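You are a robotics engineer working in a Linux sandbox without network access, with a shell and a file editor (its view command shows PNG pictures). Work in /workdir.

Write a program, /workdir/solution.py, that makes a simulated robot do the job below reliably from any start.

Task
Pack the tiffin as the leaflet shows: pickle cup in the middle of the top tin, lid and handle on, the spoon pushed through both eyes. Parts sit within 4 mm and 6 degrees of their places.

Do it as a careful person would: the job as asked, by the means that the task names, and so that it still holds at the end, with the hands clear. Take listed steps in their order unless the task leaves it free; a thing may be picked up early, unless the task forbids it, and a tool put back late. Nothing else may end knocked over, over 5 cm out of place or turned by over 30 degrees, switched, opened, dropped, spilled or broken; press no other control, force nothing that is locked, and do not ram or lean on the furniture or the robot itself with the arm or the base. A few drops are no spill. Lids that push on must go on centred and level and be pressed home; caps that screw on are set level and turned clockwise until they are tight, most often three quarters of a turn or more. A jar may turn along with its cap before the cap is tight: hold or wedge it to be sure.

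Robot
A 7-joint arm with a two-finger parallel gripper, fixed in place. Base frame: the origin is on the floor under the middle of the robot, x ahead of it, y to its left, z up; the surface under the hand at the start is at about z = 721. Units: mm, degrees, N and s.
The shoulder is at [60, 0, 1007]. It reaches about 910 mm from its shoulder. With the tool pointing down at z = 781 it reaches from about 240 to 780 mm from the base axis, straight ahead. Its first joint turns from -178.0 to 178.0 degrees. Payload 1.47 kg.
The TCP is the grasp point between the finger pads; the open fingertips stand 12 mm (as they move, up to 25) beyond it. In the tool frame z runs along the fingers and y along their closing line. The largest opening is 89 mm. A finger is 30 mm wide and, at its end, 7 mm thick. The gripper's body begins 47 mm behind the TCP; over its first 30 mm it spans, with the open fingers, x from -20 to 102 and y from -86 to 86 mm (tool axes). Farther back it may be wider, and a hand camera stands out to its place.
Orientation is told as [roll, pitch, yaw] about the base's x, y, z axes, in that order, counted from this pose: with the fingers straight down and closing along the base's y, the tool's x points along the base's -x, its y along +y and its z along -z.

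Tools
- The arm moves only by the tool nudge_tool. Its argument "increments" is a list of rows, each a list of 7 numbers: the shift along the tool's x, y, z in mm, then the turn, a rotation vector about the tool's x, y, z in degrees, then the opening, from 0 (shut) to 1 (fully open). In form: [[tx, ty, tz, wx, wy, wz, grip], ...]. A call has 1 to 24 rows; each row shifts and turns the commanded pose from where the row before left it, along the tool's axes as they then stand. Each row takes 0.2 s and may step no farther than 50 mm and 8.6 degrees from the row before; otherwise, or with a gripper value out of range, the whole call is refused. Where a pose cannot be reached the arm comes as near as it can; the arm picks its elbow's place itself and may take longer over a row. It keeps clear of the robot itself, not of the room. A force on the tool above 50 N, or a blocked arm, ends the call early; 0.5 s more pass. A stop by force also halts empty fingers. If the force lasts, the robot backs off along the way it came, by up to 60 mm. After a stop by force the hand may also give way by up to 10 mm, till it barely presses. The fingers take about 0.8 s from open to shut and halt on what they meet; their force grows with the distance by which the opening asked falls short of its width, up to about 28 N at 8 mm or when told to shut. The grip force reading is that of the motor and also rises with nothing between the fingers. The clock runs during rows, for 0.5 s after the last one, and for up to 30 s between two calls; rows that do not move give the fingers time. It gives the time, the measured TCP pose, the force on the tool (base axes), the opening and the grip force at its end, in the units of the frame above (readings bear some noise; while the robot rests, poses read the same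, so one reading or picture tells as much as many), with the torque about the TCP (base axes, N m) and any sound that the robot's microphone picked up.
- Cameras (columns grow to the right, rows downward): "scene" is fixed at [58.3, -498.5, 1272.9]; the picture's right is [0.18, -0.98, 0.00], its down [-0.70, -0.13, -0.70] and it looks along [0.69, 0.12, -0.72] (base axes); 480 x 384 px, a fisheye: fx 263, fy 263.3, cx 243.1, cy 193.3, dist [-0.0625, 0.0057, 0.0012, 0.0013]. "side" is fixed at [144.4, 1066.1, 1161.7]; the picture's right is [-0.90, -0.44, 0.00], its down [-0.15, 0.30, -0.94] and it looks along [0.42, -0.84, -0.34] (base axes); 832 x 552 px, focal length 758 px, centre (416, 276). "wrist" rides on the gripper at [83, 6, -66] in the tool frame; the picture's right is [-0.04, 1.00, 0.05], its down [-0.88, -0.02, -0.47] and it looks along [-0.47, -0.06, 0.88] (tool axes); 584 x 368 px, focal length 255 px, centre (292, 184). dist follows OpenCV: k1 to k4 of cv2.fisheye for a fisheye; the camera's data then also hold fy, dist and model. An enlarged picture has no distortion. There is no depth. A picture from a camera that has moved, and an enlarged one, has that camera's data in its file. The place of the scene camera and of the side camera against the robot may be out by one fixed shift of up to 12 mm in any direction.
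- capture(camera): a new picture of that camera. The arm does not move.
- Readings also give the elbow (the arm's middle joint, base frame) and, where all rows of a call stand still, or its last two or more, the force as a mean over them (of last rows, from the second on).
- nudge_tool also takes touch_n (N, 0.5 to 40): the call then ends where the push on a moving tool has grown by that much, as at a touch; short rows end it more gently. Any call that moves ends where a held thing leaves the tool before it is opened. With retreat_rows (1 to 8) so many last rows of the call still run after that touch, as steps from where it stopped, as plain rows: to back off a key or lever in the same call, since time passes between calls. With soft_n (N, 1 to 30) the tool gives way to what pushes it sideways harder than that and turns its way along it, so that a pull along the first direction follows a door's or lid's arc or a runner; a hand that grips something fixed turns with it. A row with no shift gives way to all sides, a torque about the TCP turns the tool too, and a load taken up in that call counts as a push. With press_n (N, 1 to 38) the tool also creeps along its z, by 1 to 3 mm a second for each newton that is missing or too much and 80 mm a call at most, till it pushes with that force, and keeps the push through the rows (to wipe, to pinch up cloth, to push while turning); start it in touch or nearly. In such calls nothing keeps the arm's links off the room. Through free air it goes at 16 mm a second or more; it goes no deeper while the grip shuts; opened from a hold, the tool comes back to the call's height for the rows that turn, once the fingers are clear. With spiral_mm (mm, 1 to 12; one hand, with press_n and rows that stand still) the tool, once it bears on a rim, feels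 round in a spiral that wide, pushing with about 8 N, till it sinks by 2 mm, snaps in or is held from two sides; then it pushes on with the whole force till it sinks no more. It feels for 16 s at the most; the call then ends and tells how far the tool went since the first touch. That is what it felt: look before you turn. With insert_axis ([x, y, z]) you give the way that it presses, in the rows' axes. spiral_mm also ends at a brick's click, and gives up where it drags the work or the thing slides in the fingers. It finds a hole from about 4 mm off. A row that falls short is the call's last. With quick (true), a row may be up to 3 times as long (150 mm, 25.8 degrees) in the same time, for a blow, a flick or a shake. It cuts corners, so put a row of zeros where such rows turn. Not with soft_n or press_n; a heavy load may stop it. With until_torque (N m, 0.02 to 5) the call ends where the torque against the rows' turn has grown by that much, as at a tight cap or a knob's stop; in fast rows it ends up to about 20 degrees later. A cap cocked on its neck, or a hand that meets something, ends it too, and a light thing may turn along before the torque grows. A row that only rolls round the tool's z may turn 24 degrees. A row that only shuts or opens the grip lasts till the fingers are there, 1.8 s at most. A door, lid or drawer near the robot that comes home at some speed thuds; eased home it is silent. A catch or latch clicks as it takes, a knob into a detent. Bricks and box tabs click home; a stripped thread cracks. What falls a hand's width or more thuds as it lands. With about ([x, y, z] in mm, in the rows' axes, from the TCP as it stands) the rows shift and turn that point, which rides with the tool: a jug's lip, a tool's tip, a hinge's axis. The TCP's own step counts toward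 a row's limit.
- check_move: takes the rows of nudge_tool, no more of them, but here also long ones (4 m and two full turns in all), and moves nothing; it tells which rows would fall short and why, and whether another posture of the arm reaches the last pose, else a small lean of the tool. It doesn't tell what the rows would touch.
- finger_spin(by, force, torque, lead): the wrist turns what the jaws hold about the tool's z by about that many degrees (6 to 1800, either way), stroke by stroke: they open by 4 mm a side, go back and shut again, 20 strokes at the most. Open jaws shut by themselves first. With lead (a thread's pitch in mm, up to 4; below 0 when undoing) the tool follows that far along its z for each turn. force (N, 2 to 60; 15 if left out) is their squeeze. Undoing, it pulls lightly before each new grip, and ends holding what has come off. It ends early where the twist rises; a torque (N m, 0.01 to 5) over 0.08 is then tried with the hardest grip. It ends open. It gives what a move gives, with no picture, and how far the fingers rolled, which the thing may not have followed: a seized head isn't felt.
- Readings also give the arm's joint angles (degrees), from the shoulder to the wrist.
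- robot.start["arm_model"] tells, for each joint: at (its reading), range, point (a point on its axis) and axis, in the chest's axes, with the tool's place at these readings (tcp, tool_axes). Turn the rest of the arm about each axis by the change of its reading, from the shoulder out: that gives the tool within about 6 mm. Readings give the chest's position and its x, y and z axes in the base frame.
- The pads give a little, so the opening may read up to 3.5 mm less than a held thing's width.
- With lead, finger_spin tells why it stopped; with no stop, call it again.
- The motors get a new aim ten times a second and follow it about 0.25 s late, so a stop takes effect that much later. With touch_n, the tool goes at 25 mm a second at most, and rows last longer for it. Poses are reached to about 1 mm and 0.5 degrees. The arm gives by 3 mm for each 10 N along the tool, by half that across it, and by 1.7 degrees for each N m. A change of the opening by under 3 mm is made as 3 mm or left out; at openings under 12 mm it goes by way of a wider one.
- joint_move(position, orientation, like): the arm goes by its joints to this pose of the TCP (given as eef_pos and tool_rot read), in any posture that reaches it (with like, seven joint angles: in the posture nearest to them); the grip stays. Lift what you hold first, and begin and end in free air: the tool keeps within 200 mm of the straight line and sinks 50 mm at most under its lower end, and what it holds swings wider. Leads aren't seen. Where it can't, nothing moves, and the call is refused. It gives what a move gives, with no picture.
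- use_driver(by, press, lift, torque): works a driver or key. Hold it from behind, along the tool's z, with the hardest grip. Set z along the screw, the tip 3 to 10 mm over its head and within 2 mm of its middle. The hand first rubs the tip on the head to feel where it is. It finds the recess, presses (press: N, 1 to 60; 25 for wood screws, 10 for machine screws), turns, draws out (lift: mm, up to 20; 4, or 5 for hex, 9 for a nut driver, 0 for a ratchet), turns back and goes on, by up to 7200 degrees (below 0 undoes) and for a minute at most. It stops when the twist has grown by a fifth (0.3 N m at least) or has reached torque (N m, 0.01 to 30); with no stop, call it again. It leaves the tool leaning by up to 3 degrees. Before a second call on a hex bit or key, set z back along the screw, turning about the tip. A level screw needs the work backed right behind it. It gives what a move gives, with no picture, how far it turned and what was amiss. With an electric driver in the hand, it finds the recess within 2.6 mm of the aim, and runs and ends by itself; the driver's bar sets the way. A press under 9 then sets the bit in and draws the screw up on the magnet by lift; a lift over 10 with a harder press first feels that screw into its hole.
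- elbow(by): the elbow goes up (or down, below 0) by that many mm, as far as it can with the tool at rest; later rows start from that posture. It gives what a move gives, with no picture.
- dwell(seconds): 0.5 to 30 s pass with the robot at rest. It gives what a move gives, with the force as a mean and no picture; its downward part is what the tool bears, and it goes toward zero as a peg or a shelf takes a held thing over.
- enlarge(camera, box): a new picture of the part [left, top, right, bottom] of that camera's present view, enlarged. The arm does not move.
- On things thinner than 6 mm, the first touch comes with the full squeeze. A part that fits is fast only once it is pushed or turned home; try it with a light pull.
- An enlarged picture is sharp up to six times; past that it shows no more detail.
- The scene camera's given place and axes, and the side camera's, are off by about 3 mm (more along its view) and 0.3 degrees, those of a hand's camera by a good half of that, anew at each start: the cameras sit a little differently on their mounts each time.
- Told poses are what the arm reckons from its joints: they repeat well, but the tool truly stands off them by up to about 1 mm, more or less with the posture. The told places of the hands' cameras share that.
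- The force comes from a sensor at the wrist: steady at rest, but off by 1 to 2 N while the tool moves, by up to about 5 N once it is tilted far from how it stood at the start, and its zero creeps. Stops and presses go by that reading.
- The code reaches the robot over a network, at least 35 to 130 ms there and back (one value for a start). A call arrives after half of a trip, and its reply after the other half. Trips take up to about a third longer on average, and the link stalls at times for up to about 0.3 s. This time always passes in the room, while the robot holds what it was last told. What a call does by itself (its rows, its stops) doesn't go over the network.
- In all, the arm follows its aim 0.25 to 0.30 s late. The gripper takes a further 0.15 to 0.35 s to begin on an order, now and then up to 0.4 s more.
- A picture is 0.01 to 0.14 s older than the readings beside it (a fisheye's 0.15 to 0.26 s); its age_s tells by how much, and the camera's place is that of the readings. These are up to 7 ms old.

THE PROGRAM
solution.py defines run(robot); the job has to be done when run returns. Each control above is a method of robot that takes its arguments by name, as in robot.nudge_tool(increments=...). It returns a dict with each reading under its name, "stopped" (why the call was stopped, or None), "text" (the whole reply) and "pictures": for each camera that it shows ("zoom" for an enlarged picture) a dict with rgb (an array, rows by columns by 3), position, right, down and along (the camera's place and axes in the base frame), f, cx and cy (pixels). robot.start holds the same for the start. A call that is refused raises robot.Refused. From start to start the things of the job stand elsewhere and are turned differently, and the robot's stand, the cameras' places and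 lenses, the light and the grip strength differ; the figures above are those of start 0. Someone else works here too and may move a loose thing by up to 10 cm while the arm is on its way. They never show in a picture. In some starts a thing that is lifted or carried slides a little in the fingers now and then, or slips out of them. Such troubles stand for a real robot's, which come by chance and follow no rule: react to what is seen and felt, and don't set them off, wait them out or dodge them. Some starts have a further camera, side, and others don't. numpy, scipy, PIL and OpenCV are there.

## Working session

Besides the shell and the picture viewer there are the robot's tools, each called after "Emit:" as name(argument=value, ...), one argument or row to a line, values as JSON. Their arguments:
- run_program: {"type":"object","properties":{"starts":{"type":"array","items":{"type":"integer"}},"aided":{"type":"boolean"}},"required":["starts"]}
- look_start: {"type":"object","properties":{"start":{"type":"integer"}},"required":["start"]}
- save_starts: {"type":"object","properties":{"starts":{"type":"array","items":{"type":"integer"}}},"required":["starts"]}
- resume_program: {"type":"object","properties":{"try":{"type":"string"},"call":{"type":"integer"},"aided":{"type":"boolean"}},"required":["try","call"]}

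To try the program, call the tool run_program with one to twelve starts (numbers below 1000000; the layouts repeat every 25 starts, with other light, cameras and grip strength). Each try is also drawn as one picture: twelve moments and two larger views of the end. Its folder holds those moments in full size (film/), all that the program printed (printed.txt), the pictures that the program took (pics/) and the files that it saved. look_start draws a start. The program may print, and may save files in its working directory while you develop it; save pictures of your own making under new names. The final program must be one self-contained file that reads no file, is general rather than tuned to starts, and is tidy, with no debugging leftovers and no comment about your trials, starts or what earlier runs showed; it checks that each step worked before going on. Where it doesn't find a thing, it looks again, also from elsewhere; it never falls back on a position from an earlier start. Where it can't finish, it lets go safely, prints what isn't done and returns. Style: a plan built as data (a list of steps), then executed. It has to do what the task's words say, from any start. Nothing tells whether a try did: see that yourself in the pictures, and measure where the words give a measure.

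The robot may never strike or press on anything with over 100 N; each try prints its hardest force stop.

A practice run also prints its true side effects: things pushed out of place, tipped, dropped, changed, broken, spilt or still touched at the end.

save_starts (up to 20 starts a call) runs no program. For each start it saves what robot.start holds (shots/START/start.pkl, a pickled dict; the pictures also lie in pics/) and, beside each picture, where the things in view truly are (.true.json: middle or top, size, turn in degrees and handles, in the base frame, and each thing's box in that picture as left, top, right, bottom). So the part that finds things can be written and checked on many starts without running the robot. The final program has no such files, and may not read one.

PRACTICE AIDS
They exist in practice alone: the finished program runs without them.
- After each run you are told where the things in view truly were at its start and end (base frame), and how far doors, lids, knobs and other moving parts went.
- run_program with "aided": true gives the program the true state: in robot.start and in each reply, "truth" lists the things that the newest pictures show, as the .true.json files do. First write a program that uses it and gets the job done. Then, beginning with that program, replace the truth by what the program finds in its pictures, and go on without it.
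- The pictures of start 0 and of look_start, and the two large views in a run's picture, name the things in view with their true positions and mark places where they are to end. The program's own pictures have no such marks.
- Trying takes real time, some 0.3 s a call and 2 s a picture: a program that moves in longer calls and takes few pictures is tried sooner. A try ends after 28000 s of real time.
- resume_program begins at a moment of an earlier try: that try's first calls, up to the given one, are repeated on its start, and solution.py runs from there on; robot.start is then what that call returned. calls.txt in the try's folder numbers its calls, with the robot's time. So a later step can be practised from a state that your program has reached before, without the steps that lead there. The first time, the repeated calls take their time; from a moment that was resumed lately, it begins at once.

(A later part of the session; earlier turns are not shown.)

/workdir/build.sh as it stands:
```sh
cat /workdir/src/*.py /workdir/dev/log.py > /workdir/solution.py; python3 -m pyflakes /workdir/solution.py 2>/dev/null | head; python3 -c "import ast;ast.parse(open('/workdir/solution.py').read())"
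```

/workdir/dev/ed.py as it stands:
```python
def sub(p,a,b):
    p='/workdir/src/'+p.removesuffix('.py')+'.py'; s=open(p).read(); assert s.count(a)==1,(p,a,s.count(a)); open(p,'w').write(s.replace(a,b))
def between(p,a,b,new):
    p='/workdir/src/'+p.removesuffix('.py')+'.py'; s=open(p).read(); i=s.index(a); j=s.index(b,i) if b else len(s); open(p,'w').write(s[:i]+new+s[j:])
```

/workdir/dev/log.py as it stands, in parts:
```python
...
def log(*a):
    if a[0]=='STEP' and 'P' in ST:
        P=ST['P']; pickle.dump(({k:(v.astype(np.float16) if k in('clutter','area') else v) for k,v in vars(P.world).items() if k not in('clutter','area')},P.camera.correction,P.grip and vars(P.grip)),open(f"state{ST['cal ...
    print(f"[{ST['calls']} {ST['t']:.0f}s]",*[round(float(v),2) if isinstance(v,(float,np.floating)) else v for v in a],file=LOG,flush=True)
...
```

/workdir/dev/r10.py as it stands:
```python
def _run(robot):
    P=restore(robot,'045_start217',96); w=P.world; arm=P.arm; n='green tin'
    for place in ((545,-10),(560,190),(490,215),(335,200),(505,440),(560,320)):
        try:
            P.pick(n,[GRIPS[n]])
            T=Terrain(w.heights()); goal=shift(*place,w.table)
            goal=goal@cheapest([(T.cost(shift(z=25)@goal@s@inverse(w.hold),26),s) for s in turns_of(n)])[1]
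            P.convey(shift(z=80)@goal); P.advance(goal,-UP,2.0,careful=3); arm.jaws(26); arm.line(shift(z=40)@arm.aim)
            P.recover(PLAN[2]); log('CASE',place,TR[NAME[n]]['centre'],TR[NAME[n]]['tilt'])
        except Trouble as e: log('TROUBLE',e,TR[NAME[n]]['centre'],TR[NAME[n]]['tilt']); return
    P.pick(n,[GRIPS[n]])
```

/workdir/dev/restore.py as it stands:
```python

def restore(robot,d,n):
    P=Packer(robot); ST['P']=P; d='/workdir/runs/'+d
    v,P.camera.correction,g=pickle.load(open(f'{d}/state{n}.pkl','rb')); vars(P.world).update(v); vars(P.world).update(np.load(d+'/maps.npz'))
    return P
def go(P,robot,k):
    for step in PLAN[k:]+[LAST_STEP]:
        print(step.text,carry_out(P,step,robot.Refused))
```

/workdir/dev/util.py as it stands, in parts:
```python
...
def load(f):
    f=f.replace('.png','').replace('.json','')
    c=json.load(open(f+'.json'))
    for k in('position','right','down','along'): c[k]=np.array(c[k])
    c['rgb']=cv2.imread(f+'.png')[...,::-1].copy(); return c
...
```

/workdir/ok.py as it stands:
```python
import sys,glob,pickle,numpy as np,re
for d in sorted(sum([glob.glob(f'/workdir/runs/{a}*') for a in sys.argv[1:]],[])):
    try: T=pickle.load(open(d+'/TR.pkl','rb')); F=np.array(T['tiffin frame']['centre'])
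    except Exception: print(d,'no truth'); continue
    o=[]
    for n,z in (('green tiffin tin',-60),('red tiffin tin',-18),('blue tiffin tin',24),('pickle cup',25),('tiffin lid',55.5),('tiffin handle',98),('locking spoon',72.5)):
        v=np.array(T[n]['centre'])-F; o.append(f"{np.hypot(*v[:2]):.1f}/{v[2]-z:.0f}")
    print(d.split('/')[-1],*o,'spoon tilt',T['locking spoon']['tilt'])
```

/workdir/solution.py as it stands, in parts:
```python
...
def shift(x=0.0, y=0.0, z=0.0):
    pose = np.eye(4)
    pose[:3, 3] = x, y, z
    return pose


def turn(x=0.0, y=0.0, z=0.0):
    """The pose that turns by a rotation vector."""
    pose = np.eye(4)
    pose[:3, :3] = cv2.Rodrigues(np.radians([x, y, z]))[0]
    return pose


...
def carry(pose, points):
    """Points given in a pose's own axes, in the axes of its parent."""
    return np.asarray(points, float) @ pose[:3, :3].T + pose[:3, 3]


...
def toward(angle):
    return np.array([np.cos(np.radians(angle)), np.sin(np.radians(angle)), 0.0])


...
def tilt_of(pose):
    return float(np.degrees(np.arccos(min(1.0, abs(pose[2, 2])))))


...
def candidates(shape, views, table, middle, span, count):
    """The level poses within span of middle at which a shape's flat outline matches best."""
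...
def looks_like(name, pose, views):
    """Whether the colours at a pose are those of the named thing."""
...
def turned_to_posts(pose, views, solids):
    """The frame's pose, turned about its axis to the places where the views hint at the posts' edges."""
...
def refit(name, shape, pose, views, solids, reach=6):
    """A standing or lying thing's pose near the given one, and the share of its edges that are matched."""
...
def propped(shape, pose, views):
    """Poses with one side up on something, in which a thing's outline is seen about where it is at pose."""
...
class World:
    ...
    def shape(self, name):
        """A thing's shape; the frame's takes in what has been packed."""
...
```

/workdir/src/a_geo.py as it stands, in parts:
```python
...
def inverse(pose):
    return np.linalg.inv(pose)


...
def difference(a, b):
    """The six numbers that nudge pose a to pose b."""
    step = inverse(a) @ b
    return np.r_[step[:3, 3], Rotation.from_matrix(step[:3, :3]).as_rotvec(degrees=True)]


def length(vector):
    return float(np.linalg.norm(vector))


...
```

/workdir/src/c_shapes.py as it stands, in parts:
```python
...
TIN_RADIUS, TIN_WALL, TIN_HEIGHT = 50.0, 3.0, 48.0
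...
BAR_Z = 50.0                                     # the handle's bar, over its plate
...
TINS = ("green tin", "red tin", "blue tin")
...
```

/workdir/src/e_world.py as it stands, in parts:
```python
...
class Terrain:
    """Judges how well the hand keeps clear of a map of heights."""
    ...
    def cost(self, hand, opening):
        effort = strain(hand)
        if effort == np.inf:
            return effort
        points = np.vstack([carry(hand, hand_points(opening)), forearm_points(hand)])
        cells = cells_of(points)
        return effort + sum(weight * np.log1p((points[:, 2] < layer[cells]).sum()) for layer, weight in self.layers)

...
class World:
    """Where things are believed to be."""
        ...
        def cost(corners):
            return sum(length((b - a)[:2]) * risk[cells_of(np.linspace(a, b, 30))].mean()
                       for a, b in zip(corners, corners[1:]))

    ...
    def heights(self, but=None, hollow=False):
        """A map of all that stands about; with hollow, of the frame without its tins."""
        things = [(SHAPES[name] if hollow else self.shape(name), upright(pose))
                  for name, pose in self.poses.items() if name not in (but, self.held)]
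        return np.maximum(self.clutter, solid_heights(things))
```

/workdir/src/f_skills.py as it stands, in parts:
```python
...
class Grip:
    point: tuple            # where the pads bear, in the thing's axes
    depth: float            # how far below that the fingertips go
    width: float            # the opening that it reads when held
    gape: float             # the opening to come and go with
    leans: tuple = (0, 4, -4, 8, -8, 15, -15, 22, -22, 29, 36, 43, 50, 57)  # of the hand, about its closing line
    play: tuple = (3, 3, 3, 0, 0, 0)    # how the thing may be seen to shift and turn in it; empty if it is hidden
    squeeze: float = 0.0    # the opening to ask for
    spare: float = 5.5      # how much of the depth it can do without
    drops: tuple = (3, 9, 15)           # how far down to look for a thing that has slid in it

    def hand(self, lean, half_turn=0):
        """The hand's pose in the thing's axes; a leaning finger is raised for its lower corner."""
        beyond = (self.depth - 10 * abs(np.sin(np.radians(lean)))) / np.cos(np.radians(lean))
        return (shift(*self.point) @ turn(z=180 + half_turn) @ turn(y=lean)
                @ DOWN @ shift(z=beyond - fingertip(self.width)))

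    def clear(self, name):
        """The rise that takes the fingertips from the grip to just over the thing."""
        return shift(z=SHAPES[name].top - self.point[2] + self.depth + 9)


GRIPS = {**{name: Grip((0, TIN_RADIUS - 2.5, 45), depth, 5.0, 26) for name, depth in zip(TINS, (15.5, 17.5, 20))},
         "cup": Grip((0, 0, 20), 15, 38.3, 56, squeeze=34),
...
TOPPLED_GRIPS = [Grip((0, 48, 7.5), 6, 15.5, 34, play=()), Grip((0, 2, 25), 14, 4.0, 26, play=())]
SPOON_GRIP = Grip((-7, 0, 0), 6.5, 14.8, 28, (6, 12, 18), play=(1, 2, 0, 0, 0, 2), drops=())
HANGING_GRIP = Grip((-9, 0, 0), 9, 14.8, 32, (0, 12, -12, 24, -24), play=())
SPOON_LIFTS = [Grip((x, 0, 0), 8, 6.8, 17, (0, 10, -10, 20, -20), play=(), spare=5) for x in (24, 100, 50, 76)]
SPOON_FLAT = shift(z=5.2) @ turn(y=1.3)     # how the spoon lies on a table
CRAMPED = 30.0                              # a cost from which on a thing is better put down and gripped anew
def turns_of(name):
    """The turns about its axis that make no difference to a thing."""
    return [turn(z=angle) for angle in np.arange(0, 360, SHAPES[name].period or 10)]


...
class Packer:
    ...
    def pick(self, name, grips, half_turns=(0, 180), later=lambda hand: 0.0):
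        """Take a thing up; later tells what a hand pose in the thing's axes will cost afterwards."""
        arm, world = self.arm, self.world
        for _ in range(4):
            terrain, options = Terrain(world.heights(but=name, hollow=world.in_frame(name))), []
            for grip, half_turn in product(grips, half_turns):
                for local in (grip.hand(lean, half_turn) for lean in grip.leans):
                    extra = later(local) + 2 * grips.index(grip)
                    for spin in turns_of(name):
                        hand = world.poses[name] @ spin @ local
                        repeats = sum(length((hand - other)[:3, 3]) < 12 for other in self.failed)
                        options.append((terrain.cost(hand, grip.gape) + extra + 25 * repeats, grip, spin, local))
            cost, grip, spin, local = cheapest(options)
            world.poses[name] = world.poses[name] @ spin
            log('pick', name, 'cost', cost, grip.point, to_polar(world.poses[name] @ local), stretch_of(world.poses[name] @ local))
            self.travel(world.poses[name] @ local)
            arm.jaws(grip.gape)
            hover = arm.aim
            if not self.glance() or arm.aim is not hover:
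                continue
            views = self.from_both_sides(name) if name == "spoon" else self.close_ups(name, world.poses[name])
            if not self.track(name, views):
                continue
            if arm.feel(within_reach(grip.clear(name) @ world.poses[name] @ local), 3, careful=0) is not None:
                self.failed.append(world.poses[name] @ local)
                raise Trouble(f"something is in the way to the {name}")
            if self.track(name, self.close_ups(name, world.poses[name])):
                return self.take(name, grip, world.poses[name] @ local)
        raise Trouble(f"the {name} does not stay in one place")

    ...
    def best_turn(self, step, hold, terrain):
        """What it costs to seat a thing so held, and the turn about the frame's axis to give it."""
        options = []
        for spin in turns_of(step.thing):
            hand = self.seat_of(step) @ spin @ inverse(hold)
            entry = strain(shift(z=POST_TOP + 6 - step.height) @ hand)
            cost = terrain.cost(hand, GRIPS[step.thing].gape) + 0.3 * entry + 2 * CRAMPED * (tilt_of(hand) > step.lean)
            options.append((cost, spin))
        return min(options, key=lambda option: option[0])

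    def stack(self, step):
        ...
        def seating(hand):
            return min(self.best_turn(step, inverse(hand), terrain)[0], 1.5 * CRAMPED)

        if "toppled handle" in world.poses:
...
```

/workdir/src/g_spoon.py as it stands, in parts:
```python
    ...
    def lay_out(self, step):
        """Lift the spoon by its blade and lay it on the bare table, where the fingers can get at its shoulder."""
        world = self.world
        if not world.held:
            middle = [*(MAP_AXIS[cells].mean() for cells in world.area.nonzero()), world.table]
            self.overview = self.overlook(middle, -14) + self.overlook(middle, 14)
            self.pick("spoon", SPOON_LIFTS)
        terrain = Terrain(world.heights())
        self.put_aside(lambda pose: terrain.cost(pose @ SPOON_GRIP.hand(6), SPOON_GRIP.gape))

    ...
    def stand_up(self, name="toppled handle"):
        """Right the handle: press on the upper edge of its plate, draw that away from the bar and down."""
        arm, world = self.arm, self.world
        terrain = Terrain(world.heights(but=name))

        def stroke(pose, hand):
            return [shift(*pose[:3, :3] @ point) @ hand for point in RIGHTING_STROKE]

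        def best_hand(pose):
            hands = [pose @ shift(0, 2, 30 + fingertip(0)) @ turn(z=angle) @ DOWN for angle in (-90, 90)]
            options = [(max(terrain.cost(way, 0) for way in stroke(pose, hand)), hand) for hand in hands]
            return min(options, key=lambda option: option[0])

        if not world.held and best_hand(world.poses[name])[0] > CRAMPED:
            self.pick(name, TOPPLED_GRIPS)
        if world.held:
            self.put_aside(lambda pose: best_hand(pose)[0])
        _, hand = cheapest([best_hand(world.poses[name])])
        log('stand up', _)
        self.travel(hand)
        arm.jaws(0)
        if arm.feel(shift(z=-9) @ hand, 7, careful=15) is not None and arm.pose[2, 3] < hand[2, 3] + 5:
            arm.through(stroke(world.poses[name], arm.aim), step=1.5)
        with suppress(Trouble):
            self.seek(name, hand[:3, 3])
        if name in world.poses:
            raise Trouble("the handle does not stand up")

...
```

```bash
cd /workdir/dev && cat > e1.py <<'EOF'
from ed import *
between('d_vision','def propped(shape','class Camera:','''def propped(shape, pose, views):
    """Poses with one side up on something, in which a thing's outline is seen about where it is at pose."""
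    centre, poses = shape.flat[:, :3].mean(0), []
    sight = np.mean([view.pose[:3, 3] for view in views], 0) - carry(pose, centre)
    for angle in range(0, 360, 60):
        askew = pose @ shift(*centre) @ turn(*10 * toward(angle)) @ shift(*-centre)
        rise = pose[2, 3] - carry(askew, shape.flat[:, :3] * [1, 1, 0])[:, 2].min()
        poses.append(shift(*sight * rise / sight[2]) @ askew)
    return poses


def search(name, shape, views, floor, middle, span, solids, fallen=False):
    """The best pose for a thing at the height floor and within span of middle, or None."""
    best, found = 0, None
    options = candidates(shape, views, floor, middle, span, 6)
    for score, level in options:
        guesses = []
        if score > max(0.15, 0.6 * options[0][0]):
            guesses += turned_to_posts(level, views, solids) if name == "frame" else [level]
        if score > 0.12 and fallen and name not in ("frame", "spoon"):
            guesses += propped(shape, level, views)
        for guess in guesses:
            pose, share = refit(name, shape, guess, views, solids)
            needed, merit = (0.75, score + share - 0.05) if tilt_of(guess) > 2 else (shape.proof, score + share)
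            log('    search', name, score, share, pose[:3, 3], tilt_of(pose), looks_like(name, pose, views))
            if share > needed and merit > best and looks_like(name, pose, views):
                best, found = merit, pose
    return found


''')
EOF
python3 e1.py; cd ..; sed -i 's/for place in .*:/for place in ((505,440),(522,320),(655,150)):/' dev/r10.py; cat src/*.py dev/log.py dev/restore.py dev/r10.py > solution.py
```

```text
(no output)
```

Emit:
resume_program(
  try="045_start217",
  call=96,
  aided=true,
)

```text
start 217: the program ran to its end; ended at 238 s after 102 calls; force stops 0; side effects: none; picture: runs/047_start217/film.png
truly, at the start (base frame, mm): tiffin frame middle [645.0, 196.0, 805.0], turned -21.0 degrees; green tiffin tin middle [636.0, 22.0, 741.0], turned -18.0 degrees; red tiffin tin middle [653.0, 319.0, 741.0], turned 27.0 degrees; blue tiffin tin middle [465.0, 320.0, 741.0], turned 14.0 degrees; pickle cup middle [449.0, 451.0, 730.0], turned 11.0 degrees; tiffin lid middle [481.0, -50.0, 730.0], turned -61.0 degrees; tiffin handle middle [481.0, 113.0, 746.0], turned -94.0 degrees; locking spoon middle [389.0, 132.0, 723.0], turned -104.0 degrees; stirring spoon middle [365.0, 465.0, 783.0], turned -92.0 degrees; stirring spoon middle [367.0, 509.0, 783.0], turned -92.0 degrees; carrier handle middle [368.0, 563.0, 794.0], turned -2.0 degrees; spoon block middle [366.0, 517.0, 735.0], turned -92.0 degrees
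truly, at the end (base frame, mm): tiffin frame middle [645.0, 196.0, 805.0], turned -21.0 degrees; green tiffin tin middle [552.0, 340.0, 763.0], turned 84.0 degrees; red tiffin tin middle [654.0, 319.0, 741.0], turned 26.0 degrees; blue tiffin tin middle [464.0, 319.0, 741.0], turned 14.0 degrees; pickle cup middle [449.0, 452.0, 730.0], turned 11.0 degrees; tiffin lid middle [481.0, -50.0, 730.0], turned -61.0 degrees; tiffin handle middle [481.0, 113.0, 746.0], turned -94.0 degrees; locking spoon middle [389.0, 132.0, 723.0], turned -104.0 degrees; spoon rest middle [384.0, 130.0, 726.0], turned -64.0 degrees; leaflet middle [859.0, 210.0, 850.0], turned -88.0 degrees
```

```bash
cd /workdir && ./last 60 "advance|LOST"
```

```text
[1 0s] pick green tin cost 0.02 (0, 47.5, 45) [ -2.49 576.92 771.25 -2.49 -0. 0. ] 501.05
[8 104s] track green tin 0.87 [ 0.18 -0.16 0. 0. 0. 0. ] err [0.2 0.6 0. ] -0.0 tilt 0 f01.jpg
[12 114s] track green tin 0.72 [ 0.35 -0.73 0. 0. 0. 0. ] err [-0.2 1.3 0. ] -0.0 tilt 0 f02.jpg
[22 129s] take: short by 0.45
[25 132s] hold2 green tin 0.8 [0.05 0.09 1.07 0. 0. 0. ] err [0.4 0.3 1.4] -0.0 tilt 1 f03.jpg
[48 168s] SOUGHT green tin [496.85 447.43 734.66] 22.99 err [-8.2 6.4 2.7] 0.0 tilt 23
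[48 168s] CASE (505, 440) [505.0, 441.0, 756.0] 23
[48 168s] pick green tin cost 2.95 (0, 47.5, 45) [ 44.45 673.86 788.33 84.88 1.01 -0.14] 597.92
[55 175s] track green tin 0.91 [ 1.18 1.07 0.86 0.65 -0.12 -0. ] err [-6.4 6.3 3. ] -0.0 tilt 23 f04.jpg
[59 185s] track green tin 0.86 [ 0.15 -0.7 -0.03 -0.65 0.26 0. ] err [-6.7 5.7 2.9] -0.0 tilt 23 f05.jpg
[69 200s] take: short by -0.43
[72 204s] hold2 green tin 0.94 [ 1.38 1.39 1.63 -0. 0. -0. ] err [-6.2 6.8 3.9] -0.0 tilt 23 f06.jpg
[102 238s] TROUBLE the green tin is not to be seen [552.0, 340.0, 763.0] 39
[102 238s] END cpu 7.86 MB 184
```

```bash
cd /workdir && sh build.sh; rm -rf runs/0[012]*/pics; cat > sm <<'EOF'
#!/bin/sh
for d in /workdir/runs/$1*; do echo "== $(basename $d) contacts $(grep -c 'advance \[' $d/log.txt) $(grep -o 'cpu.*' $d/log.txt)"; grep -E "REACH|SLID|SOUGHT|HANGS|CRASH|Error|pick.*cost ([5-9][0-9]|[0-9]{3})\.${2:+|$2}" $d/log.txt | sed 's/  */ /g' | cut -c1-110 | head -${3:-8}; done
EOF
```

```text
(no output)
```

Emit:
run_program(
  starts=[216,218,224,225,226,227,228,229,230,231],
  aided=true,
)

```text
start 216: the program ran to its end; ended at 963 s after 743 calls; force stops 0; side effects: none; picture: runs/048_start216/film.png
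truly, at the start (base frame, mm): tiffin frame middle [454.0, 404.0, 807.0], turned -23.0 degrees; green tiffin tin middle [199.0, 452.0, 743.0], turned -70.0 degrees; red tiffin tin middle [336.0, 573.0, 743.0], turned 29.0 degrees; blue tiffin tin middle [562.0, 303.0, 743.0], turned -60.0 degrees; pickle cup middle [279.0, 638.0, 732.0], turned -19.0 degrees; tiffin lid middle [430.0, 174.0, 732.0], turned -29.0 degrees; tiffin handle middle [372.0, 363.0, 748.0], turned -52.0 degrees; locking spoon middle [293.0, 327.0, 737.0], turned -47.0 degrees; spoon rest middle [296.0, 324.0, 728.0], turned -47.0 degrees
truly, at the end (base frame, mm): tiffin frame middle [455.0, 404.0, 807.0], turned -23.0 degrees; green tiffin tin middle [456.0, 405.0, 747.0], turned -151.0 degrees; red tiffin tin middle [456.0, 404.0, 789.0], turned -58.0 degrees; blue tiffin tin middle [456.0, 404.0, 831.0], turned -123.0 degrees; pickle cup middle [454.0, 404.0, 832.0], turned -88.0 degrees; tiffin lid middle [456.0, 403.0, 862.0], turned -62.0 degrees; tiffin handle middle [372.0, 363.0, 748.0], turned -52.0 degrees; locking spoon middle [293.0, 327.0, 737.0], turned -47.0 degrees; spoon rest middle [296.0, 324.0, 728.0], turned -47.0 degrees; stirring spoon middle [77.0, 543.0, 785.0], turned -34.0 degrees; leaflet middle [614.0, 641.0, 852.0], turned -46.0 degrees; stirring spoon middle [40.0, 568.0, 785.0], turned -34.0 degrees; green pot lid middle [180.0, 666.0, 732.0], turned -7.0 degrees
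pickle cup into the middle of the blue tin, attempt 1: stopped in row 14: the held thing left the tool; the commanded pose is now the measured one
handle over both posts, attempt 1: something is in the way to the handle
handle over both posts, attempt 2: something is in the way to the handle
handle over both posts, attempt 3: something is in the way to the handle
handle over both posts, attempt 4: something is in the way to the handle
handle over both posts, attempt 5: something is in the way to the handle
handle over both posts, attempt 6: something is in the way to the handle
handle over both posts, attempt 7: something is in the way to the handle
handle over both posts, attempt 8: something is in the way to the handle
handle over both posts, attempt 9: something is in the way to the handle
handle over both posts, attempt 10: something is in the way to the handle
handle over both posts, attempt 11: something is in the way to the handle
handle over both posts, attempt 12: something is in the way to the handle
Not done: handle over both posts; spoon off its rest; spoon through both eyes; spoon pushed home

start 218: the program ran to its end; ended at 1407 s after 1011 calls; force stops 0; side effects: none; picture: runs/048_start218/film.png
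truly, at the start (base frame, mm): tiffin frame middle [601.0, 397.0, 808.0], turned -5.0 degrees; green tiffin tin middle [360.0, 610.0, 744.0], turned 169.0 degrees; red tiffin tin middle [591.0, 257.0, 744.0], turned 49.0 degrees; blue tiffin tin middle [564.0, 596.0, 744.0], turned -147.0 degrees; pickle cup middle [336.0, 394.0, 733.0], turned -58.0 degrees; tiffin lid middle [397.0, 249.0, 733.0], turned 25.0 degrees; tiffin handle middle [460.0, 458.0, 749.0], turned -98.0 degrees; locking spoon middle [403.0, 443.0, 738.0], turned -84.0 degrees; spoon rest middle [392.0, 433.0, 729.0], turned -80.0 degrees
truly, at the end (base frame, mm): tiffin frame middle [639.0, 468.0, 808.0], turned -4.0 degrees; green tiffin tin middle [640.0, 468.0, 748.0], turned 167.0 degrees; red tiffin tin middle [639.0, 468.0, 790.0], turned 34.0 degrees; blue tiffin tin middle [639.0, 467.0, 832.0], turned -102.0 degrees; pickle cup middle [490.0, 321.0, 733.0], turned -26.0 degrees; tiffin lid middle [397.0, 249.0, 733.0], turned 25.0 degrees; tiffin handle middle [460.0, 458.0, 749.0], turned -98.0 degrees; locking spoon middle [403.0, 443.0, 738.0], turned -84.0 degrees; spoon rest middle [392.0, 433.0, 729.0], turned -80.0 degrees; leaflet middle [837.0, 426.0, 853.0], turned -93.0 degrees
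pickle cup into the middle of the blue tin, attempt 1: it is out of the arm's reach
pickle cup into the middle of the blue tin, attempt 2: it is out of the arm's reach
pickle cup into the middle of the blue tin, attempt 3: it is out of the arm's reach
pickle cup into the middle of the blue tin, attempt 4: it is out of the arm's reach
pickle cup into the middle of the blue tin, attempt 5: it is out of the arm's reach
pickle cup into the middle of the blue tin, attempt 6: it is out of the arm's reach
pickle cup into the middle of the blue tin, attempt 7: it is out of the arm's reach
pickle cup into the middle of the blue tin, attempt 8: it is out of the arm's reach
pickle cup into the middle of the blue tin, attempt 9: it is out of the arm's reach
pickle cup into the middle of the blue tin, attempt 10: it is out of the arm's reach
pickle cup into the middle of the blue tin, attempt 11: it is out of the arm's reach
pickle cup into the middle of the blue tin, attempt 12: it is out of the arm's reach
Not done: pickle cup into the middle of the blue tin; lid on, pressed home; handle over both posts; spoon off its rest; spoon through both eyes; spoon pushed home

start 224: the program ran to its end; ended at 1236 s after 938 calls; force stops 0; side effects: none; picture: runs/048_start224/film.png
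truly, at the start (base frame, mm): tiffin frame middle [619.0, 409.0, 806.0], turned 21.0 degrees; green tiffin tin middle [575.0, 583.0, 742.0], turned 60.0 degrees; red tiffin tin middle [606.0, 253.0, 742.0], turned 48.0 degrees; blue tiffin tin middle [378.0, 573.0, 742.0], turned 178.0 degrees; pickle cup middle [525.0, 344.0, 731.0], turned -84.0 degrees; tiffin lid middle [424.0, 201.0, 732.0], turned -148.0 degrees; tiffin handle middle [430.0, 403.0, 747.0], turned -68.0 degrees; locking spoon middle [369.0, 384.0, 736.0], turned -88.0 degrees
truly, at the end (base frame, mm): tiffin frame middle [618.0, 413.0, 806.0], turned 22.0 degrees; green tiffin tin middle [619.0, 413.0, 746.0], turned 130.0 degrees; red tiffin tin middle [619.0, 414.0, 788.0], turned 50.0 degrees; blue tiffin tin middle [619.0, 413.0, 830.0], turned 121.0 degrees; pickle cup middle [619.0, 414.0, 831.0], turned -83.0 degrees; tiffin lid middle [619.0, 413.0, 862.0], turned -146.0 degrees; tiffin handle middle [618.0, 413.0, 904.0], turned -158.0 degrees; locking spoon middle [600.0, 405.0, 879.0], turned -159.0 degrees; spoon rest middle [351.0, 370.0, 727.0], turned 122.0 degrees; leaflet middle [829.0, 477.0, 851.0], turned -85.0 degrees; stirring spoon middle [343.0, 707.0, 784.0], turned -75.0 degrees
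spoon off its rest, attempt 1: the fingers do not get down beside the spoon
The tiffin is packed.

start 225: the program ran to its end; ended at 1184 s after 850 calls; force stops 0; side effects: none; picture: runs/048_start225/film.png
truly, at the start (base frame, mm): tiffin frame middle [535.0, 332.0, 809.0], turned -90.0 degrees; green tiffin tin middle [496.0, 540.0, 745.0], turned -20.0 degrees; red tiffin tin middle [602.0, 172.0, 745.0], turned -21.0 degrees; blue tiffin tin middle [647.0, 468.0, 745.0], turned -45.0 degrees; pickle cup middle [684.0, 337.0, 734.0], turned 84.0 degrees; tiffin lid middle [383.0, 184.0, 735.0], turned 161.0 degrees; tiffin handle middle [431.0, 429.0, 750.0], turned -94.0 degrees; locking spoon middle [369.0, 407.0, 739.0], turned -92.0 degrees; spoon rest middle [369.0, 395.0, 730.0], turned -92.0 degrees; stirring spoon middle [432.0, 696.0, 787.0], turned -59.0 degrees
truly, at the end (base frame, mm): tiffin frame middle [535.0, 332.0, 809.0], turned -90.0 degrees; green tiffin tin middle [535.0, 333.0, 749.0], turned 10.0 degrees; red tiffin tin middle [536.0, 333.0, 791.0], turned 79.0 degrees; blue tiffin tin middle [535.0, 333.0, 833.0], turned -75.0 degrees; pickle cup middle [535.0, 333.0, 834.0], turned 25.0 degrees; tiffin lid middle [535.0, 333.0, 865.0], turned -158.0 degrees; tiffin handle middle [536.0, 332.0, 907.0], turned -90.0 degrees; locking spoon middle [535.0, 312.0, 882.0], turned -91.0 degrees; spoon rest middle [369.0, 395.0, 730.0], turned -92.0 degrees; leaflet middle [829.0, 365.0, 854.0], turned -98.0 degrees
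The tiffin is packed.

start 226: the program ran to its end; ended at 1103 s after 845 calls; force stops 0; side effects: none; picture: runs/048_start226/film.png
truly, at the start (base frame, mm): tiffin frame middle [523.0, 420.0, 817.0], turned 0.0 degrees; green tiffin tin middle [276.0, 646.0, 753.0], turned 50.0 degrees; red tiffin tin middle [501.0, 580.0, 753.0], turned -153.0 degrees; blue tiffin tin middle [527.0, 270.0, 753.0], turned -168.0 degrees; pickle cup middle [361.0, 530.0, 742.0], turned -166.0 degrees; tiffin lid middle [352.0, 252.0, 743.0], turned -40.0 degrees; tiffin handle middle [353.0, 398.0, 758.0], turned -96.0 degrees; locking spoon middle [263.0, 443.0, 747.0], turned -79.0 degrees; spoon rest middle [254.0, 439.0, 738.0], turned -72.0 degrees; stirring spoon middle [230.0, 743.0, 795.0], turned -102.0 degrees; stirring spoon middle [240.0, 786.0, 795.0], turned -102.0 degrees; spoon block middle [241.0, 794.0, 747.0], turned -102.0 degrees; carrier handle middle [250.0, 839.0, 806.0], turned -12.0 degrees
truly, at the end (base frame, mm): tiffin frame middle [523.0, 420.0, 817.0], turned 0.0 degrees; green tiffin tin middle [523.0, 420.0, 757.0], turned -20.0 degrees; red tiffin tin middle [523.0, 420.0, 799.0], turned -143.0 degrees; blue tiffin tin middle [523.0, 420.0, 841.0], turned 173.0 degrees; pickle cup middle [523.0, 420.0, 842.0], turned 145.0 degrees; tiffin lid middle [523.0, 420.0, 873.0], turned -59.0 degrees; tiffin handle middle [522.0, 420.0, 915.0], turned 180.0 degrees; locking spoon middle [502.0, 420.0, 890.0], turned 180.0 degrees; spoon rest middle [254.0, 439.0, 738.0], turned -72.0 degrees; stirring spoon middle [230.0, 743.0, 795.0], turned -102.0 degrees; leaflet middle [739.0, 517.0, 862.0], turned -76.0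 degrees
The tiffin is packed.

start 227: the program ran to its end; ended at 1692 s after 1219 calls; force stops 0; side effects: none; picture: runs/048_start227/film.png
truly, at the start (base frame, mm): tiffin frame middle [567.0, 363.0, 823.0], turned -81.0 degrees; green tiffin tin middle [555.0, 578.0, 759.0], turned -50.0 degrees; red tiffin tin middle [513.0, 183.0, 759.0], turned 129.0 degrees; blue tiffin tin middle [412.0, 506.0, 759.0], turned 82.0 degrees; pickle cup middle [601.0, 272.0, 748.0], turned 165.0 degrees; tiffin lid middle [331.0, 211.0, 748.0], turned -147.0 degrees; tiffin handle middle [433.0, 380.0, 764.0], turned 72.0 degrees; locking spoon middle [304.0, 402.0, 753.0], turned -87.0 degrees; spoon rest middle [317.0, 389.0, 744.0], turned -81.0 degrees
truly, at the end (base frame, mm): tiffin frame middle [567.0, 363.0, 823.0], turned -81.0 degrees; green tiffin tin middle [568.0, 362.0, 763.0], turned -92.0 degrees; red tiffin tin middle [568.0, 363.0, 805.0], turned -158.0 degrees; blue tiffin tin middle [568.0, 363.0, 847.0], turned 81.0 degrees; pickle cup middle [568.0, 362.0, 848.0], turned -23.0 degrees; tiffin lid middle [568.0, 363.0, 878.0], turned -113.0 degrees; tiffin handle middle [568.0, 363.0, 921.0], turned 99.0 degrees; locking spoon middle [571.0, 343.0, 895.0], turned -81.0 degrees; leaflet middle [770.0, 439.0, 867.0], turned -91.0 degrees
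pickle cup into the middle of the blue tin, attempt 1: the cup has slid in the fingers
lid on, pressed home, attempt 1: stopped in row 6: the held thing left the tool; the commanded pose is now the measured one
lid on, pressed home, attempt 2: stopped in row 6: the held thing left the tool; the commanded pose is now the measured one
spoon through both eyes, attempt 1: stopped in row 18: the held thing left the tool; the commanded pose is now the measured one
spoon through both eyes, attempt 2: stopped in row 5: the held thing left the tool; the commanded pose is now the measured one
The tiffin is packed.

start 228: the program ran to its end; ended at 1080 s after 845 calls; force stops 0; side effects: none; picture: runs/048_start228/film.png
truly, at the start (base frame, mm): tiffin frame middle [568.0, 43.0, 808.0], turned -170.0 degrees; green tiffin tin middle [306.0, 82.0, 744.0], turned 13.0 degrees; red tiffin tin middle [702.0, 70.0, 744.0], turned 35.0 degrees; blue tiffin tin middle [650.0, 234.0, 744.0], turned -91.0 degrees; pickle cup middle [409.0, 329.0, 733.0], turned -163.0 degrees; tiffin lid middle [294.0, 238.0, 733.0], turned 154.0 degrees; tiffin handle middle [462.0, 179.0, 749.0], turned 94.0 degrees; locking spoon middle [497.0, 284.0, 738.0], turned -179.0 degrees; leaflet middle [497.0, -158.0, 853.0], turned 174.0 degrees
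truly, at the end (base frame, mm): tiffin frame middle [568.0, 43.0, 808.0], turned -170.0 degrees; green tiffin tin middle [569.0, 44.0, 748.0], turned 92.0 degrees; red tiffin tin middle [570.0, 43.0, 790.0], turned 35.0 degrees; blue tiffin tin middle [569.0, 43.0, 832.0], turned -111.0 degrees; pickle cup middle [568.0, 43.0, 833.0], turned 107.0 degrees; tiffin lid middle [569.0, 43.0, 863.0], turned 114.0 degrees; tiffin handle middle [568.0, 43.0, 906.0], turned 10.0 degrees; locking spoon middle [549.0, 39.0, 881.0], turned -170.0 degrees; leaflet middle [497.0, -158.0, 853.0], turned 174.0 degrees; spoon rest middle [486.0, 282.0, 729.0], turned 171.0 degrees
The tiffin is packed.

start 229: the program ran to its end; ended at 1298 s after 955 calls; force stops 0; side effects: none; picture: runs/048_start229/film.png
truly, at the start (base frame, mm): tiffin frame middle [552.0, 400.0, 813.0], turned -63.0 degrees; green tiffin tin middle [385.0, 635.0, 749.0], turned 135.0 degrees; red tiffin tin middle [458.0, 237.0, 749.0], turned 161.0 degrees; blue tiffin tin middle [530.0, 604.0, 749.0], turned -172.0 degrees; pickle cup middle [461.0, 375.0, 738.0], turned 99.0 degrees; tiffin lid middle [294.0, 291.0, 738.0], turned 62.0 degrees; tiffin handle middle [382.0, 427.0, 754.0], turned -90.0 degrees; locking spoon middle [310.0, 474.0, 730.0], turned -77.0 degrees; spoon rest middle [306.0, 466.0, 734.0], turned -112.0 degrees
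truly, at the end (base frame, mm): tiffin frame middle [552.0, 400.0, 813.0], turned -63.0 degrees; green tiffin tin middle [552.0, 400.0, 753.0], turned -137.0 degrees; red tiffin tin middle [552.0, 401.0, 795.0], turned -106.0 degrees; blue tiffin tin middle [552.0, 401.0, 837.0], turned 153.0 degrees; pickle cup middle [552.0, 400.0, 838.0], turned -33.0 degrees; tiffin lid middle [552.0, 401.0, 868.0], turned 109.0 degrees; tiffin handle middle [551.0, 400.0, 911.0], turned -63.0 degrees; locking spoon middle [561.0, 382.0, 885.0], turned -64.0 degrees; leaflet middle [780.0, 415.0, 857.0], turned -89.0 degrees
spoon off its rest, attempt 1: the fingers do not get down beside the spoon
The tiffin is packed.

start 230: the program ran to its end; ended at 1236 s after 941 calls; force stops 0; side effects: none; picture: runs/048_start230/film.png
truly, at the start (base frame, mm): tiffin frame middle [481.0, 353.0, 808.0], turned -105.0 degrees; green tiffin tin middle [567.0, 168.0, 744.0], turned -15.0 degrees; red tiffin tin middle [591.0, 505.0, 744.0], turned -21.0 degrees; blue tiffin tin middle [443.0, 559.0, 744.0], turned 137.0 degrees; pickle cup middle [287.0, 569.0, 733.0], turned -36.0 degrees; tiffin lid middle [402.0, 156.0, 733.0], turned -7.0 degrees; tiffin handle middle [375.0, 306.0, 749.0], turned -102.0 degrees; locking spoon middle [287.0, 340.0, 734.0], turned -90.0 degrees; spoon rest middle [275.0, 326.0, 729.0], turned -113.0 degrees; stirring spoon middle [335.0, 688.0, 786.0], turned -85.0 degrees; stirring spoon middle [332.0, 732.0, 786.0], turned -85.0 degrees; carrier handle middle [327.0, 786.0, 797.0], turned 5.0 degrees; spoon block middle [331.0, 740.0, 738.0], turned -85.0 degrees
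truly, at the end (base frame, mm): tiffin frame middle [481.0, 353.0, 808.0], turned -105.0 degrees; green tiffin tin middle [481.0, 354.0, 748.0], turned 30.0 degrees; red tiffin tin middle [481.0, 353.0, 790.0], turned -56.0 degrees; blue tiffin tin middle [481.0, 354.0, 832.0], turned 142.0 degrees; pickle cup middle [480.0, 353.0, 833.0], turned -78.0 degrees; tiffin lid middle [480.0, 354.0, 863.0], turned 88.0 degrees; tiffin handle middle [481.0, 353.0, 906.0], turned -104.0 degrees; locking spoon middle [475.0, 334.0, 881.0], turned -104.0 degrees; spoon rest middle [275.0, 326.0, 729.0], turned -113.0 degrees; leaflet middle [753.0, 416.0, 853.0], turned -91.0 degrees
pickle cup into the middle of the blue tin, attempt 1: the cup has slid in the fingers
lid on, pressed home, attempt 1: stopped in row 11: the held thing left the tool; the commanded pose is now the measured one
The tiffin is packed.

start 231: the program ran to its end; ended at 1126 s after 860 calls; force stops 0; side effects: none; picture: runs/048_start231/film.png
truly, at the start (base frame, mm): tiffin frame middle [484.0, 457.0, 805.0], turned -124.0 degrees; green tiffin tin middle [566.0, 285.0, 741.0], turned 98.0 degrees; red tiffin tin middle [315.0, 620.0, 741.0], turned -137.0 degrees; blue tiffin tin middle [510.0, 579.0, 741.0], turned -78.0 degrees; pickle cup middle [232.0, 522.0, 730.0], turned 62.0 degrees; tiffin lid middle [328.0, 272.0, 730.0], turned 113.0 degrees; tiffin handle middle [363.0, 443.0, 746.0], turned 93.0 degrees; locking spoon middle [290.0, 428.0, 735.0], turned -83.0 degrees
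truly, at the end (base frame, mm): tiffin frame middle [484.0, 457.0, 805.0], turned -124.0 degrees; green tiffin tin middle [485.0, 457.0, 745.0], turned 122.0 degrees; red tiffin tin middle [485.0, 457.0, 787.0], turned -149.0 degrees; blue tiffin tin middle [485.0, 458.0, 829.0], turned -112.0 degrees; pickle cup middle [483.0, 457.0, 830.0], turned 110.0 degrees; tiffin lid middle [485.0, 458.0, 860.0], turned 119.0 degrees; tiffin handle middle [484.0, 456.0, 903.0], turned 56.0 degrees; locking spoon middle [473.0, 440.0, 878.0], turned -124.0 degrees; spoon rest middle [305.0, 426.0, 726.0], turned -88.0 degrees; leaflet middle [754.0, 436.0, 850.0], turned -87.0 degrees
The tiffin is packed.
```

```bash
cd /workdir && python3 ok.py 048; ./sm 048
```

```text
048_start216 1.4/0 1.0/0 1.0/0 1.0/0 1.4/-0 92.6/-157 179.4/-142 spoon tilt 0
048_start218 1.0/0 0.0/0 1.0/0 209.3/-100 326.4/-130 179.3/-157 237.3/-142 spoon tilt 0
048_start224 1.0/0 1.4/0 1.0/0 1.4/0 1.0/0 0.0/0 19.7/0 spoon tilt 0
048_start225 1.0/0 1.4/0 1.0/0 1.0/0 1.0/0 1.0/0 20.0/0 spoon tilt 0
048_start226 0.0/0 0.0/0 0.0/0 0.0/0 0.0/0 1.0/0 21.0/0 spoon tilt 0
048_start227 1.4/0 1.0/0 1.0/0 1.4/0 1.0/-0 1.0/0 20.4/-0 spoon tilt 0
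048_start228 1.4/0 2.0/0 1.0/0 0.0/0 1.0/-0 0.0/0 19.4/0 spoon tilt 0
048_start229 0.0/0 1.0/0 1.0/0 0.0/0 1.0/-0 1.0/0 20.1/-0 spoon tilt 0
048_start230 1.0/0 0.0/0 1.0/0 1.0/0 1.4/-0 0.0/0 19.9/0 spoon tilt 0
048_start231 1.0/0 1.0/0 1.4/0 1.0/0 1.4/-0 1.0/0 20.2/0 spoon tilt 0
== 048_start216 contacts 5 cpu 72.88 MB 348
[202 252s] SOUGHT red tin [310.62 509.39 719.26] 0.0 err [-0.4 0.4 0.3] -0.0 tilt 0
[403 523s] SOUGHT cup [332.49 576.76 718.77] 0.0 err [-0.5 0.8 -0.2] -0.0 tilt 0
[579 757s] pick handle cost 151.42 (0, 0, 50.0) [ 49.68 479.76 772.33 101.33 -42.16 8.45] 468.49
[591 773s] pick handle cost 176.49 (0, 0, 50.0) [ 49.69 480.5 772.33 101.29 -42.17 8.42] 469.06
[604 789s] pick handle cost 201.55 (0, 0, 50.0) [ 49.68 480.55 772.33 101.3 -42.17 8.42] 469.14
[618 806s] pick handle cost 226.55 (0, 0, 50.0) [ 49.68 480.58 772.33 101.29 -42.17 8.42] 469.13
[632 824s] pick handle cost 251.61 (0, 0, 50.0) [ 49.67 480.53 772.33 101.27 -42.17 8.41] 469.04
[645 840s] pick handle cost 276.6 (0, 0, 50.0) [ 49.69 480.32 772.33 101.3 -42.17 8.43] 468.93
== 048_start218 contacts 16 cpu 74.98 MB 341
[106 110s] SOUGHT frame [640.07 466.79 720.58] 0.0 err [1.1 0.8 0.6] 0.5 tilt 0
== 048_start224 contacts 13 cpu 72.9 MB 345
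[193 252s] SLID green tin 0.84 [-5.5 -5.46 -2.27 -0.65 1.31 0. ] err [0.2 1.6 1.5] -0.0 tilt 2 f13.jpg
== 048_start225 contacts 8 cpu 70.15 MB 343
== 048_start226 contacts 8 cpu 67.9 MB 344
== 048_start227 contacts 12 cpu 95.98 MB 345
[345 458s] pick cup cost 53.3 (0, 0, 20) [ 26.49 604.71 764.4 126.49 6.43 -4.76] 509.16
[370 499s] SLID cup 0.94 [ 0.46 0.32 -11.6 0.1 -0.45 -0. ] err [-0.1 0.1 -0.1] 0.0 tilt 0 f29.jpg
[384 519s] pick cup cost 56.47 (0, 0, 20) [ 26.45 605.38 765.01 96.45 14.91 -1.69] 525.57
[553 760s] SOUGHT lid [331.25 210.36 734.45] 0.0 err [ 0.3 0.4 -0. ] -0.0 tilt 0
[589 807s] SOUGHT lid [332.37 209.4 734.4 ] 0.0 err [ 0.4 -0.6 -0.1] -0.0 tilt 0
[921 1260s] HANGS spoon 0.76 [-61.79 -2.63 -69.47 -1.44 -47.22 2.5 ] err [-0.1 -0.6 -0.3] -0.0 tilt 48 f67.jpg
[1019 1424s] SOUGHT spoon [401.91 434.12 739.98] 1.44 err [ 0.2 -0.8 2. ] 0.3 tilt 1
== 048_start228 contacts 8 cpu 70.36 MB 341
== 048_start229 contacts 9 cpu 76.09 MB 343
[202 261s] SOUGHT red tin [542.64 224.69 723.5 ] 0.0 err [-0.4 -0.3 -1.5] -0.0 tilt 0
[365 487s] pick cup cost 53.72 (0, 0, 20) [ 43.33 547.35 754.61 -136.67 -10.29 -10.91] 428.73
== 048_start230 contacts 9 cpu 80.52 MB 341
[367 481s] SLID cup 0.83 [ 0.15 0.42 -16.79 0.01 0.62 -0. ] err [ 0.4 -1.2 -0.6] 0.0 tilt 0 f29.jpg
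[498 653s] SOUGHT lid [409.07 208.72 720.61] 0.0 err [ 0.1 -0.3 1.1] -0.0 tilt 0
[764 1002s] SOUGHT spoon [435.13 513.43 726.01] 1.21 err [-0.3 -0.4 3. ] 0.1 tilt 1
== 048_start231 contacts 8 cpu 72.81 MB 344
[445 573s] SOUGHT lid [403.01 248.93 716.96] 0.0 err [ 0. -0.1 0.5] 0.0 tilt 0
```

```bash
cd /workdir && grep -H "pick handle cost" runs/0[2-4]*/log.txt | awk '{split($1,a,"/"); if ($6>40 && !(a[2] in s)) {s[a[2]]=1; print a[2],$6}}' | tr '\n' ';'; echo; grep STEP runs/048_start216/log.txt | sed -n '9,10p'; cd dev; cat > t18.py <<'EOF'
exec(open('lib.py').read())
d='/workdir/runs/048_start216'
w=World(); v,_,g=pickle.load(open(glob.glob(d+'/state57*.pkl')[0],'rb')); vars(w).update(v); vars(w).update(np.load(d+'/maps.npz'))
T=Terrain(w.heights(but='handle'))
for x,depth in ((0,22),(-28,12),(28,12),(-38,12),(38,12)):
    G=Grip((x,0,50),depth,15.5,38 if x==0 else 30)
    for spin in turns_of('handle'):
        print(x,[round(min(999,T.cost(w.poses['handle']@spin@G.hand(l),G.gape))) for l in sorted(G.leans+(-29,-36,-43,-50))])
print(sorted(G.leans+(-29,-36,-43,-50)))
EOF
python3 t18.py
```

```text
024_start7 107.96;030_start16 110.15;031_start15 43.04;031_start20 75.0;031_start21 63.49;035_start21 64.0;045_start221 63.96;048_start216 151.42;
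[578 756s] STEP handle over both posts
[590 772s] STEP handle over both posts
0 [125, 129, 141, 153, 160, 165, 169, 171, 173, 179, 183, 187, 189, 189, 190, 189, 188, 187]
0 [187, 188, 190, 190, 189, 187, 184, 179, 174, 173, 171, 167, 163, 156, 145, 134, 127, 126]
-28 [151, 163, 169, 173, 176, 178, 176, 173, 172, 171, 171, 167, 160, 149, 135, 116, 95, 66]
-28 [192, 193, 190, 186, 178, 168, 156, 151, 141, 136, 129, 111, 77, 41, 17, 16, 17, 19]
28 [17, 15, 16, 38, 70, 103, 126, 133, 136, 147, 154, 166, 177, 185, 189, 192, 194, 194]
28 [91, 113, 133, 145, 158, 165, 169, 170, 171, 174, 176, 179, 177, 175, 171, 166, 155, 144]
-38 [171, 175, 179, 181, 181, 178, 173, 171, 166, 166, 162, 155, 144, 127, 107, 77, 48, 24]
-38 [196, 194, 191, 182, 175, 160, 145, 134, 128, 117, 105, 87, 39, 15, 13, 15, 17, 19]
38 [16, 14, 12, 11, 16, 73, 102, 111, 124, 132, 141, 157, 172, 181, 189, 193, 196, 199]
38 [26, 76, 98, 123, 140, 154, 161, 164, 166, 170, 173, 178, 181, 181, 180, 177, 173, 164]
[-50, -43, -36, -29, -22, -15, -8, -4, 0, 4, 8, 15, 22, 29, 36, 43, 50, 57]
```

```bash
cd /workdir/dev && cat > e1.py <<'EOF'
from ed import *
sub('f_skills','''    drops: tuple = (3, 9, 15)           # how far down to look for a thing that has slid in it
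''','''    drops: tuple = (3, 9, 15)           # how far down to look for a thing that has slid in it
    cost: float = 0.0       # how much worse it is than the thing's best grip
''')
sub('f_skills','leans: tuple = (0, 4, -4, 8, -8, 15, -15, 22, -22, 29, 36, 43, 50, 57)  # of the hand, about its closing line','leans: tuple = LEANS    # of the hand, about its closing line')
sub('f_skills','''- grips

''','''- grips

LEANS = (0, 4, -4, 8, -8, 11, 15, -15, 22, -22, 29, 36, 43, 50, 57)

''')
between('f_skills','GRIPS = {**{name','SPOON_GRIP = ','''BAR_GRIP = Grip((0, 0, BAR_Z), 22, 15.5, 38, play=(3, 0.3, 0, 4, 0, 0.3))
BAR_END_GRIP = replace(BAR_GRIP, point=(-28, 0, BAR_Z), depth=15, gape=32, leans=range(-48, 49, 8), cost=20)
GRIPS = {**{name: [Grip((0, TIN_RADIUS - 2.5, 45), depth, 5.0, 26)] for name, depth in zip(TINS, (15.5, 17.5, 20))},
         "cup": [Grip((0, 0, 20), 15, 38.3, 56, squeeze=34)],
         "lid": [Grip((0, 0, 20), 8.5, 25.5, 46)],
         "handle": [BAR_GRIP, BAR_END_GRIP],
         "toppled handle": [Grip((0, 48, 7.5), 6, 15.5, 34, play=()), Grip((0, 2, 25), 14, 4.0, 26, play=(), cost=2)],
         "spoon": [Grip((x, 0, 0), 8, 6.8, 17, (0, 10, -10, 20, -20), play=(), spare=5, cost=2 * rank)
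                   for rank, x in enumerate((24, 100, 50, 76))]}
''')
between('f_skills','SPOON_LIFTS = ','SPOON_FLAT','')
sub('g_spoon','self.pick("spoon", SPOON_LIFTS)','self.pick("spoon", GRIPS["spoon"])')
sub('g_spoon','self.pick(name, TOPPLED_GRIPS)','self.pick(name, GRIPS[name])')
sub('f_skills','extra = later(local) + 2 * grips.index(grip)','extra = later(local) + grip.cost')
sub('f_skills','''                        repeats = sum(length((hand - other)[:3, 3]) < 12 for other in self.failed)
''','''                        repeats = sum(length(difference(hand, old)[:k]) < 12 for old in self.failed for k in (3, 6))
''')
sub('f_skills','extra + 25 * repeats','extra + 20 * repeats')
sub('f_skills','''            cost = terrain.cost(hand, GRIPS[step.thing].gape) + 0.3 * entry + 2 * CRAMPED * (tilt_of(hand) > step.lean)
            options.append((cost, spin))
''','''            excess = max(0.0, tilt_of(hand) - step.lean)
            options.append((terrain.cost(hand, GRIPS[step.thing][0].gape) + 0.3 * entry + 8 * excess, spin))
''')
sub('f_skills','''            return min(self.best_turn(step, inverse(hand), terrain)[0], 1.5 * CRAMPED)
''','''            return min(self.best_turn(step, inverse(hand), terrain)[0], 1.5 * CRAMPED if may_regrip else np.inf)
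''')
EOF
python3 e1.py; cd ..; sed -n '/STEP green/,/STEP red/p' runs/048_start224/log.txt | grep -E "pick|hold2|advance|top|SLID|track fr|confirm" | sed 's/  */ /g' | cut -c1-125; echo; sed -n '/STEP green/,/STEP pickle/p' runs/048_start218/log.txt | grep -E "pick|advance \[|top is|confirm" | sed 's/  */ /g' | cut -c1-125
```

```text
[97 111s] pick green tin cost 23.56 (0, 47.5, 45) [ 46.47 740.72 775.07 -133.53 -15.95 -15.15] 606.69
[122 148s] hold2 green tin 0.89 [ 0.33 1.31 1. 0. -0. 0. ] err [-1.1 -0.2 1.3] 0.0 tilt 0 f04.jpg
[126 163s] hold2 green tin 0.83 [ 0.56 0.17 0.45 -0. -0. 0. ] err [-0.4 -0.5 2.1] -0.0 tilt 0 f05.jpg
[129 163s] track frame 0.97 [-0.17 -0.52 0. 0. 0. -0.15] err [-0.1 1.4 1.4] -0.1 tilt 0 f06.jpg
[142 182s] advance None [ 0.49 -0.16 -0.37]
[148 197s] advance None [ 0.59 -0.76 -0.47]
[149 197s] hold2 green tin 0.85 [ 0.36 -0.06 -0.04 0. 0. 0. ] err [ 0.5 -0.7 1.8] 0.0 tilt 0 f07.jpg
[150 197s] top frame 0.55 [-0.83 1.88 0. ] err [-1. 3.3 1.4] -0.1 tilt 0 f08.jpg
[164 218s] advance [ 0.56 -2.03 3.16] [ 0.25 -0.16 2.99]
[166 219s] hold2 green tin 0.8 [ 1.07 1.57 1.32 0. -0. -0. ] err [ 1.2 -2.2 2.8] -0.0 tilt 1 f09.jpg
[173 229s] advance [ 0.82 -1.43 2.88] [ 0.02 -0.42 3.3 ]
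[175 230s] hold2 green tin 0.81 [ 0.66 0.66 0.21 -0. -0. 0. ] err [ 1.9 -3.1 3.4] -0.0 tilt 1 f10.jpg
[182 240s] advance [ 0.8 -2.21 3.57] [-0.06 0.01 3.12]
[184 241s] hold2 green tin 0.74 [ 1.6 1.88 0.61 -0. -0. 0. ] err [ 2.8 -5.3 3.9] -0.0 tilt 1 f11.jpg
[191 251s] advance [ 0. -2.62 4.19] [ 0.75 -0.38 3.83]
[193 252s] hold2 green tin 0.67 [ 1.27 0.48 0.56 -0. 0. -0. ] err [ 3.6 -6.7 4.3] 0.0 tilt 2 f12.jpg
[193 252s] SLID green tin 0.84 [-5.5 -5.46 -2.27 -0.65 1.31 0. ] err [0.2 1.6 1.5] -0.0 tilt 2 f13.jpg
[197 258s] advance [-0.38 -0.17 3.49] [0.67 0.21 4.72]
[199 259s] hold2 green tin 0.84 [-0.14 0.09 -0.07 -0. 0. 0. ] err [-0.1 0.5 1.8] -0.0 tilt 0 f14.jpg
[210 275s] advance [-1.25 -0.48 3.98] [-0.2 0.41 0.55]
[223 288s] confirm green tin 0.94 [ 0.79 -0.37 0.3 0.14] err [-0.3 0.8 2. ] -0.0 tilt 0 f15.jpg

[117 121s] pick green tin cost 30.02 (0, 47.5, 45) [ 65.81 638.69 776.38 125.81 17.84 -12.87] 514.8
[189 225s] advance [-0.08 -0.02 4.25] [0.09 0.19 1.76]
[202 237s] confirm green tin 0.92 [-0.81 -0.91 0.75 0.19] err [ 1. -0.2 1.4] 0.0 tilt 0 f10.jpg
[203 238s] pick red tin cost 20.67 (0, 47.5, 45) [ 21.21 586.12 773.59 1.21 -0.17 -8. ] 476.49
[254 311s] top is err [0.5 0.1 0.7] -0.0 tilt 0
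[270 333s] advance [-0.57 0.24 3.84] [-0.03 -0.03 1.76]
[283 346s] confirm red tin 0.92 [ 0.22 -0.66 0.47 0.29] err [0.4 0.7 1.6] 0.0 tilt 0 f18.jpg
[284 348s] pick blue tin cost 18.35 (0, 47.5, 45) [ 48.1 739.44 771.88 58.1 -18.68 -11.63] 620.25
[350 437s] advance [-0.26 -0.05 3.98] [ 0.13 -0.41 1.77]
[363 450s] confirm blue tin 0.88 [-0.19 0.18 0.48 0.17] err [0.5 1.1 1.7] 0.0 tilt 0 f26.jpg
[363 450s] STEP pickle cup into the middle of the blue tin
```

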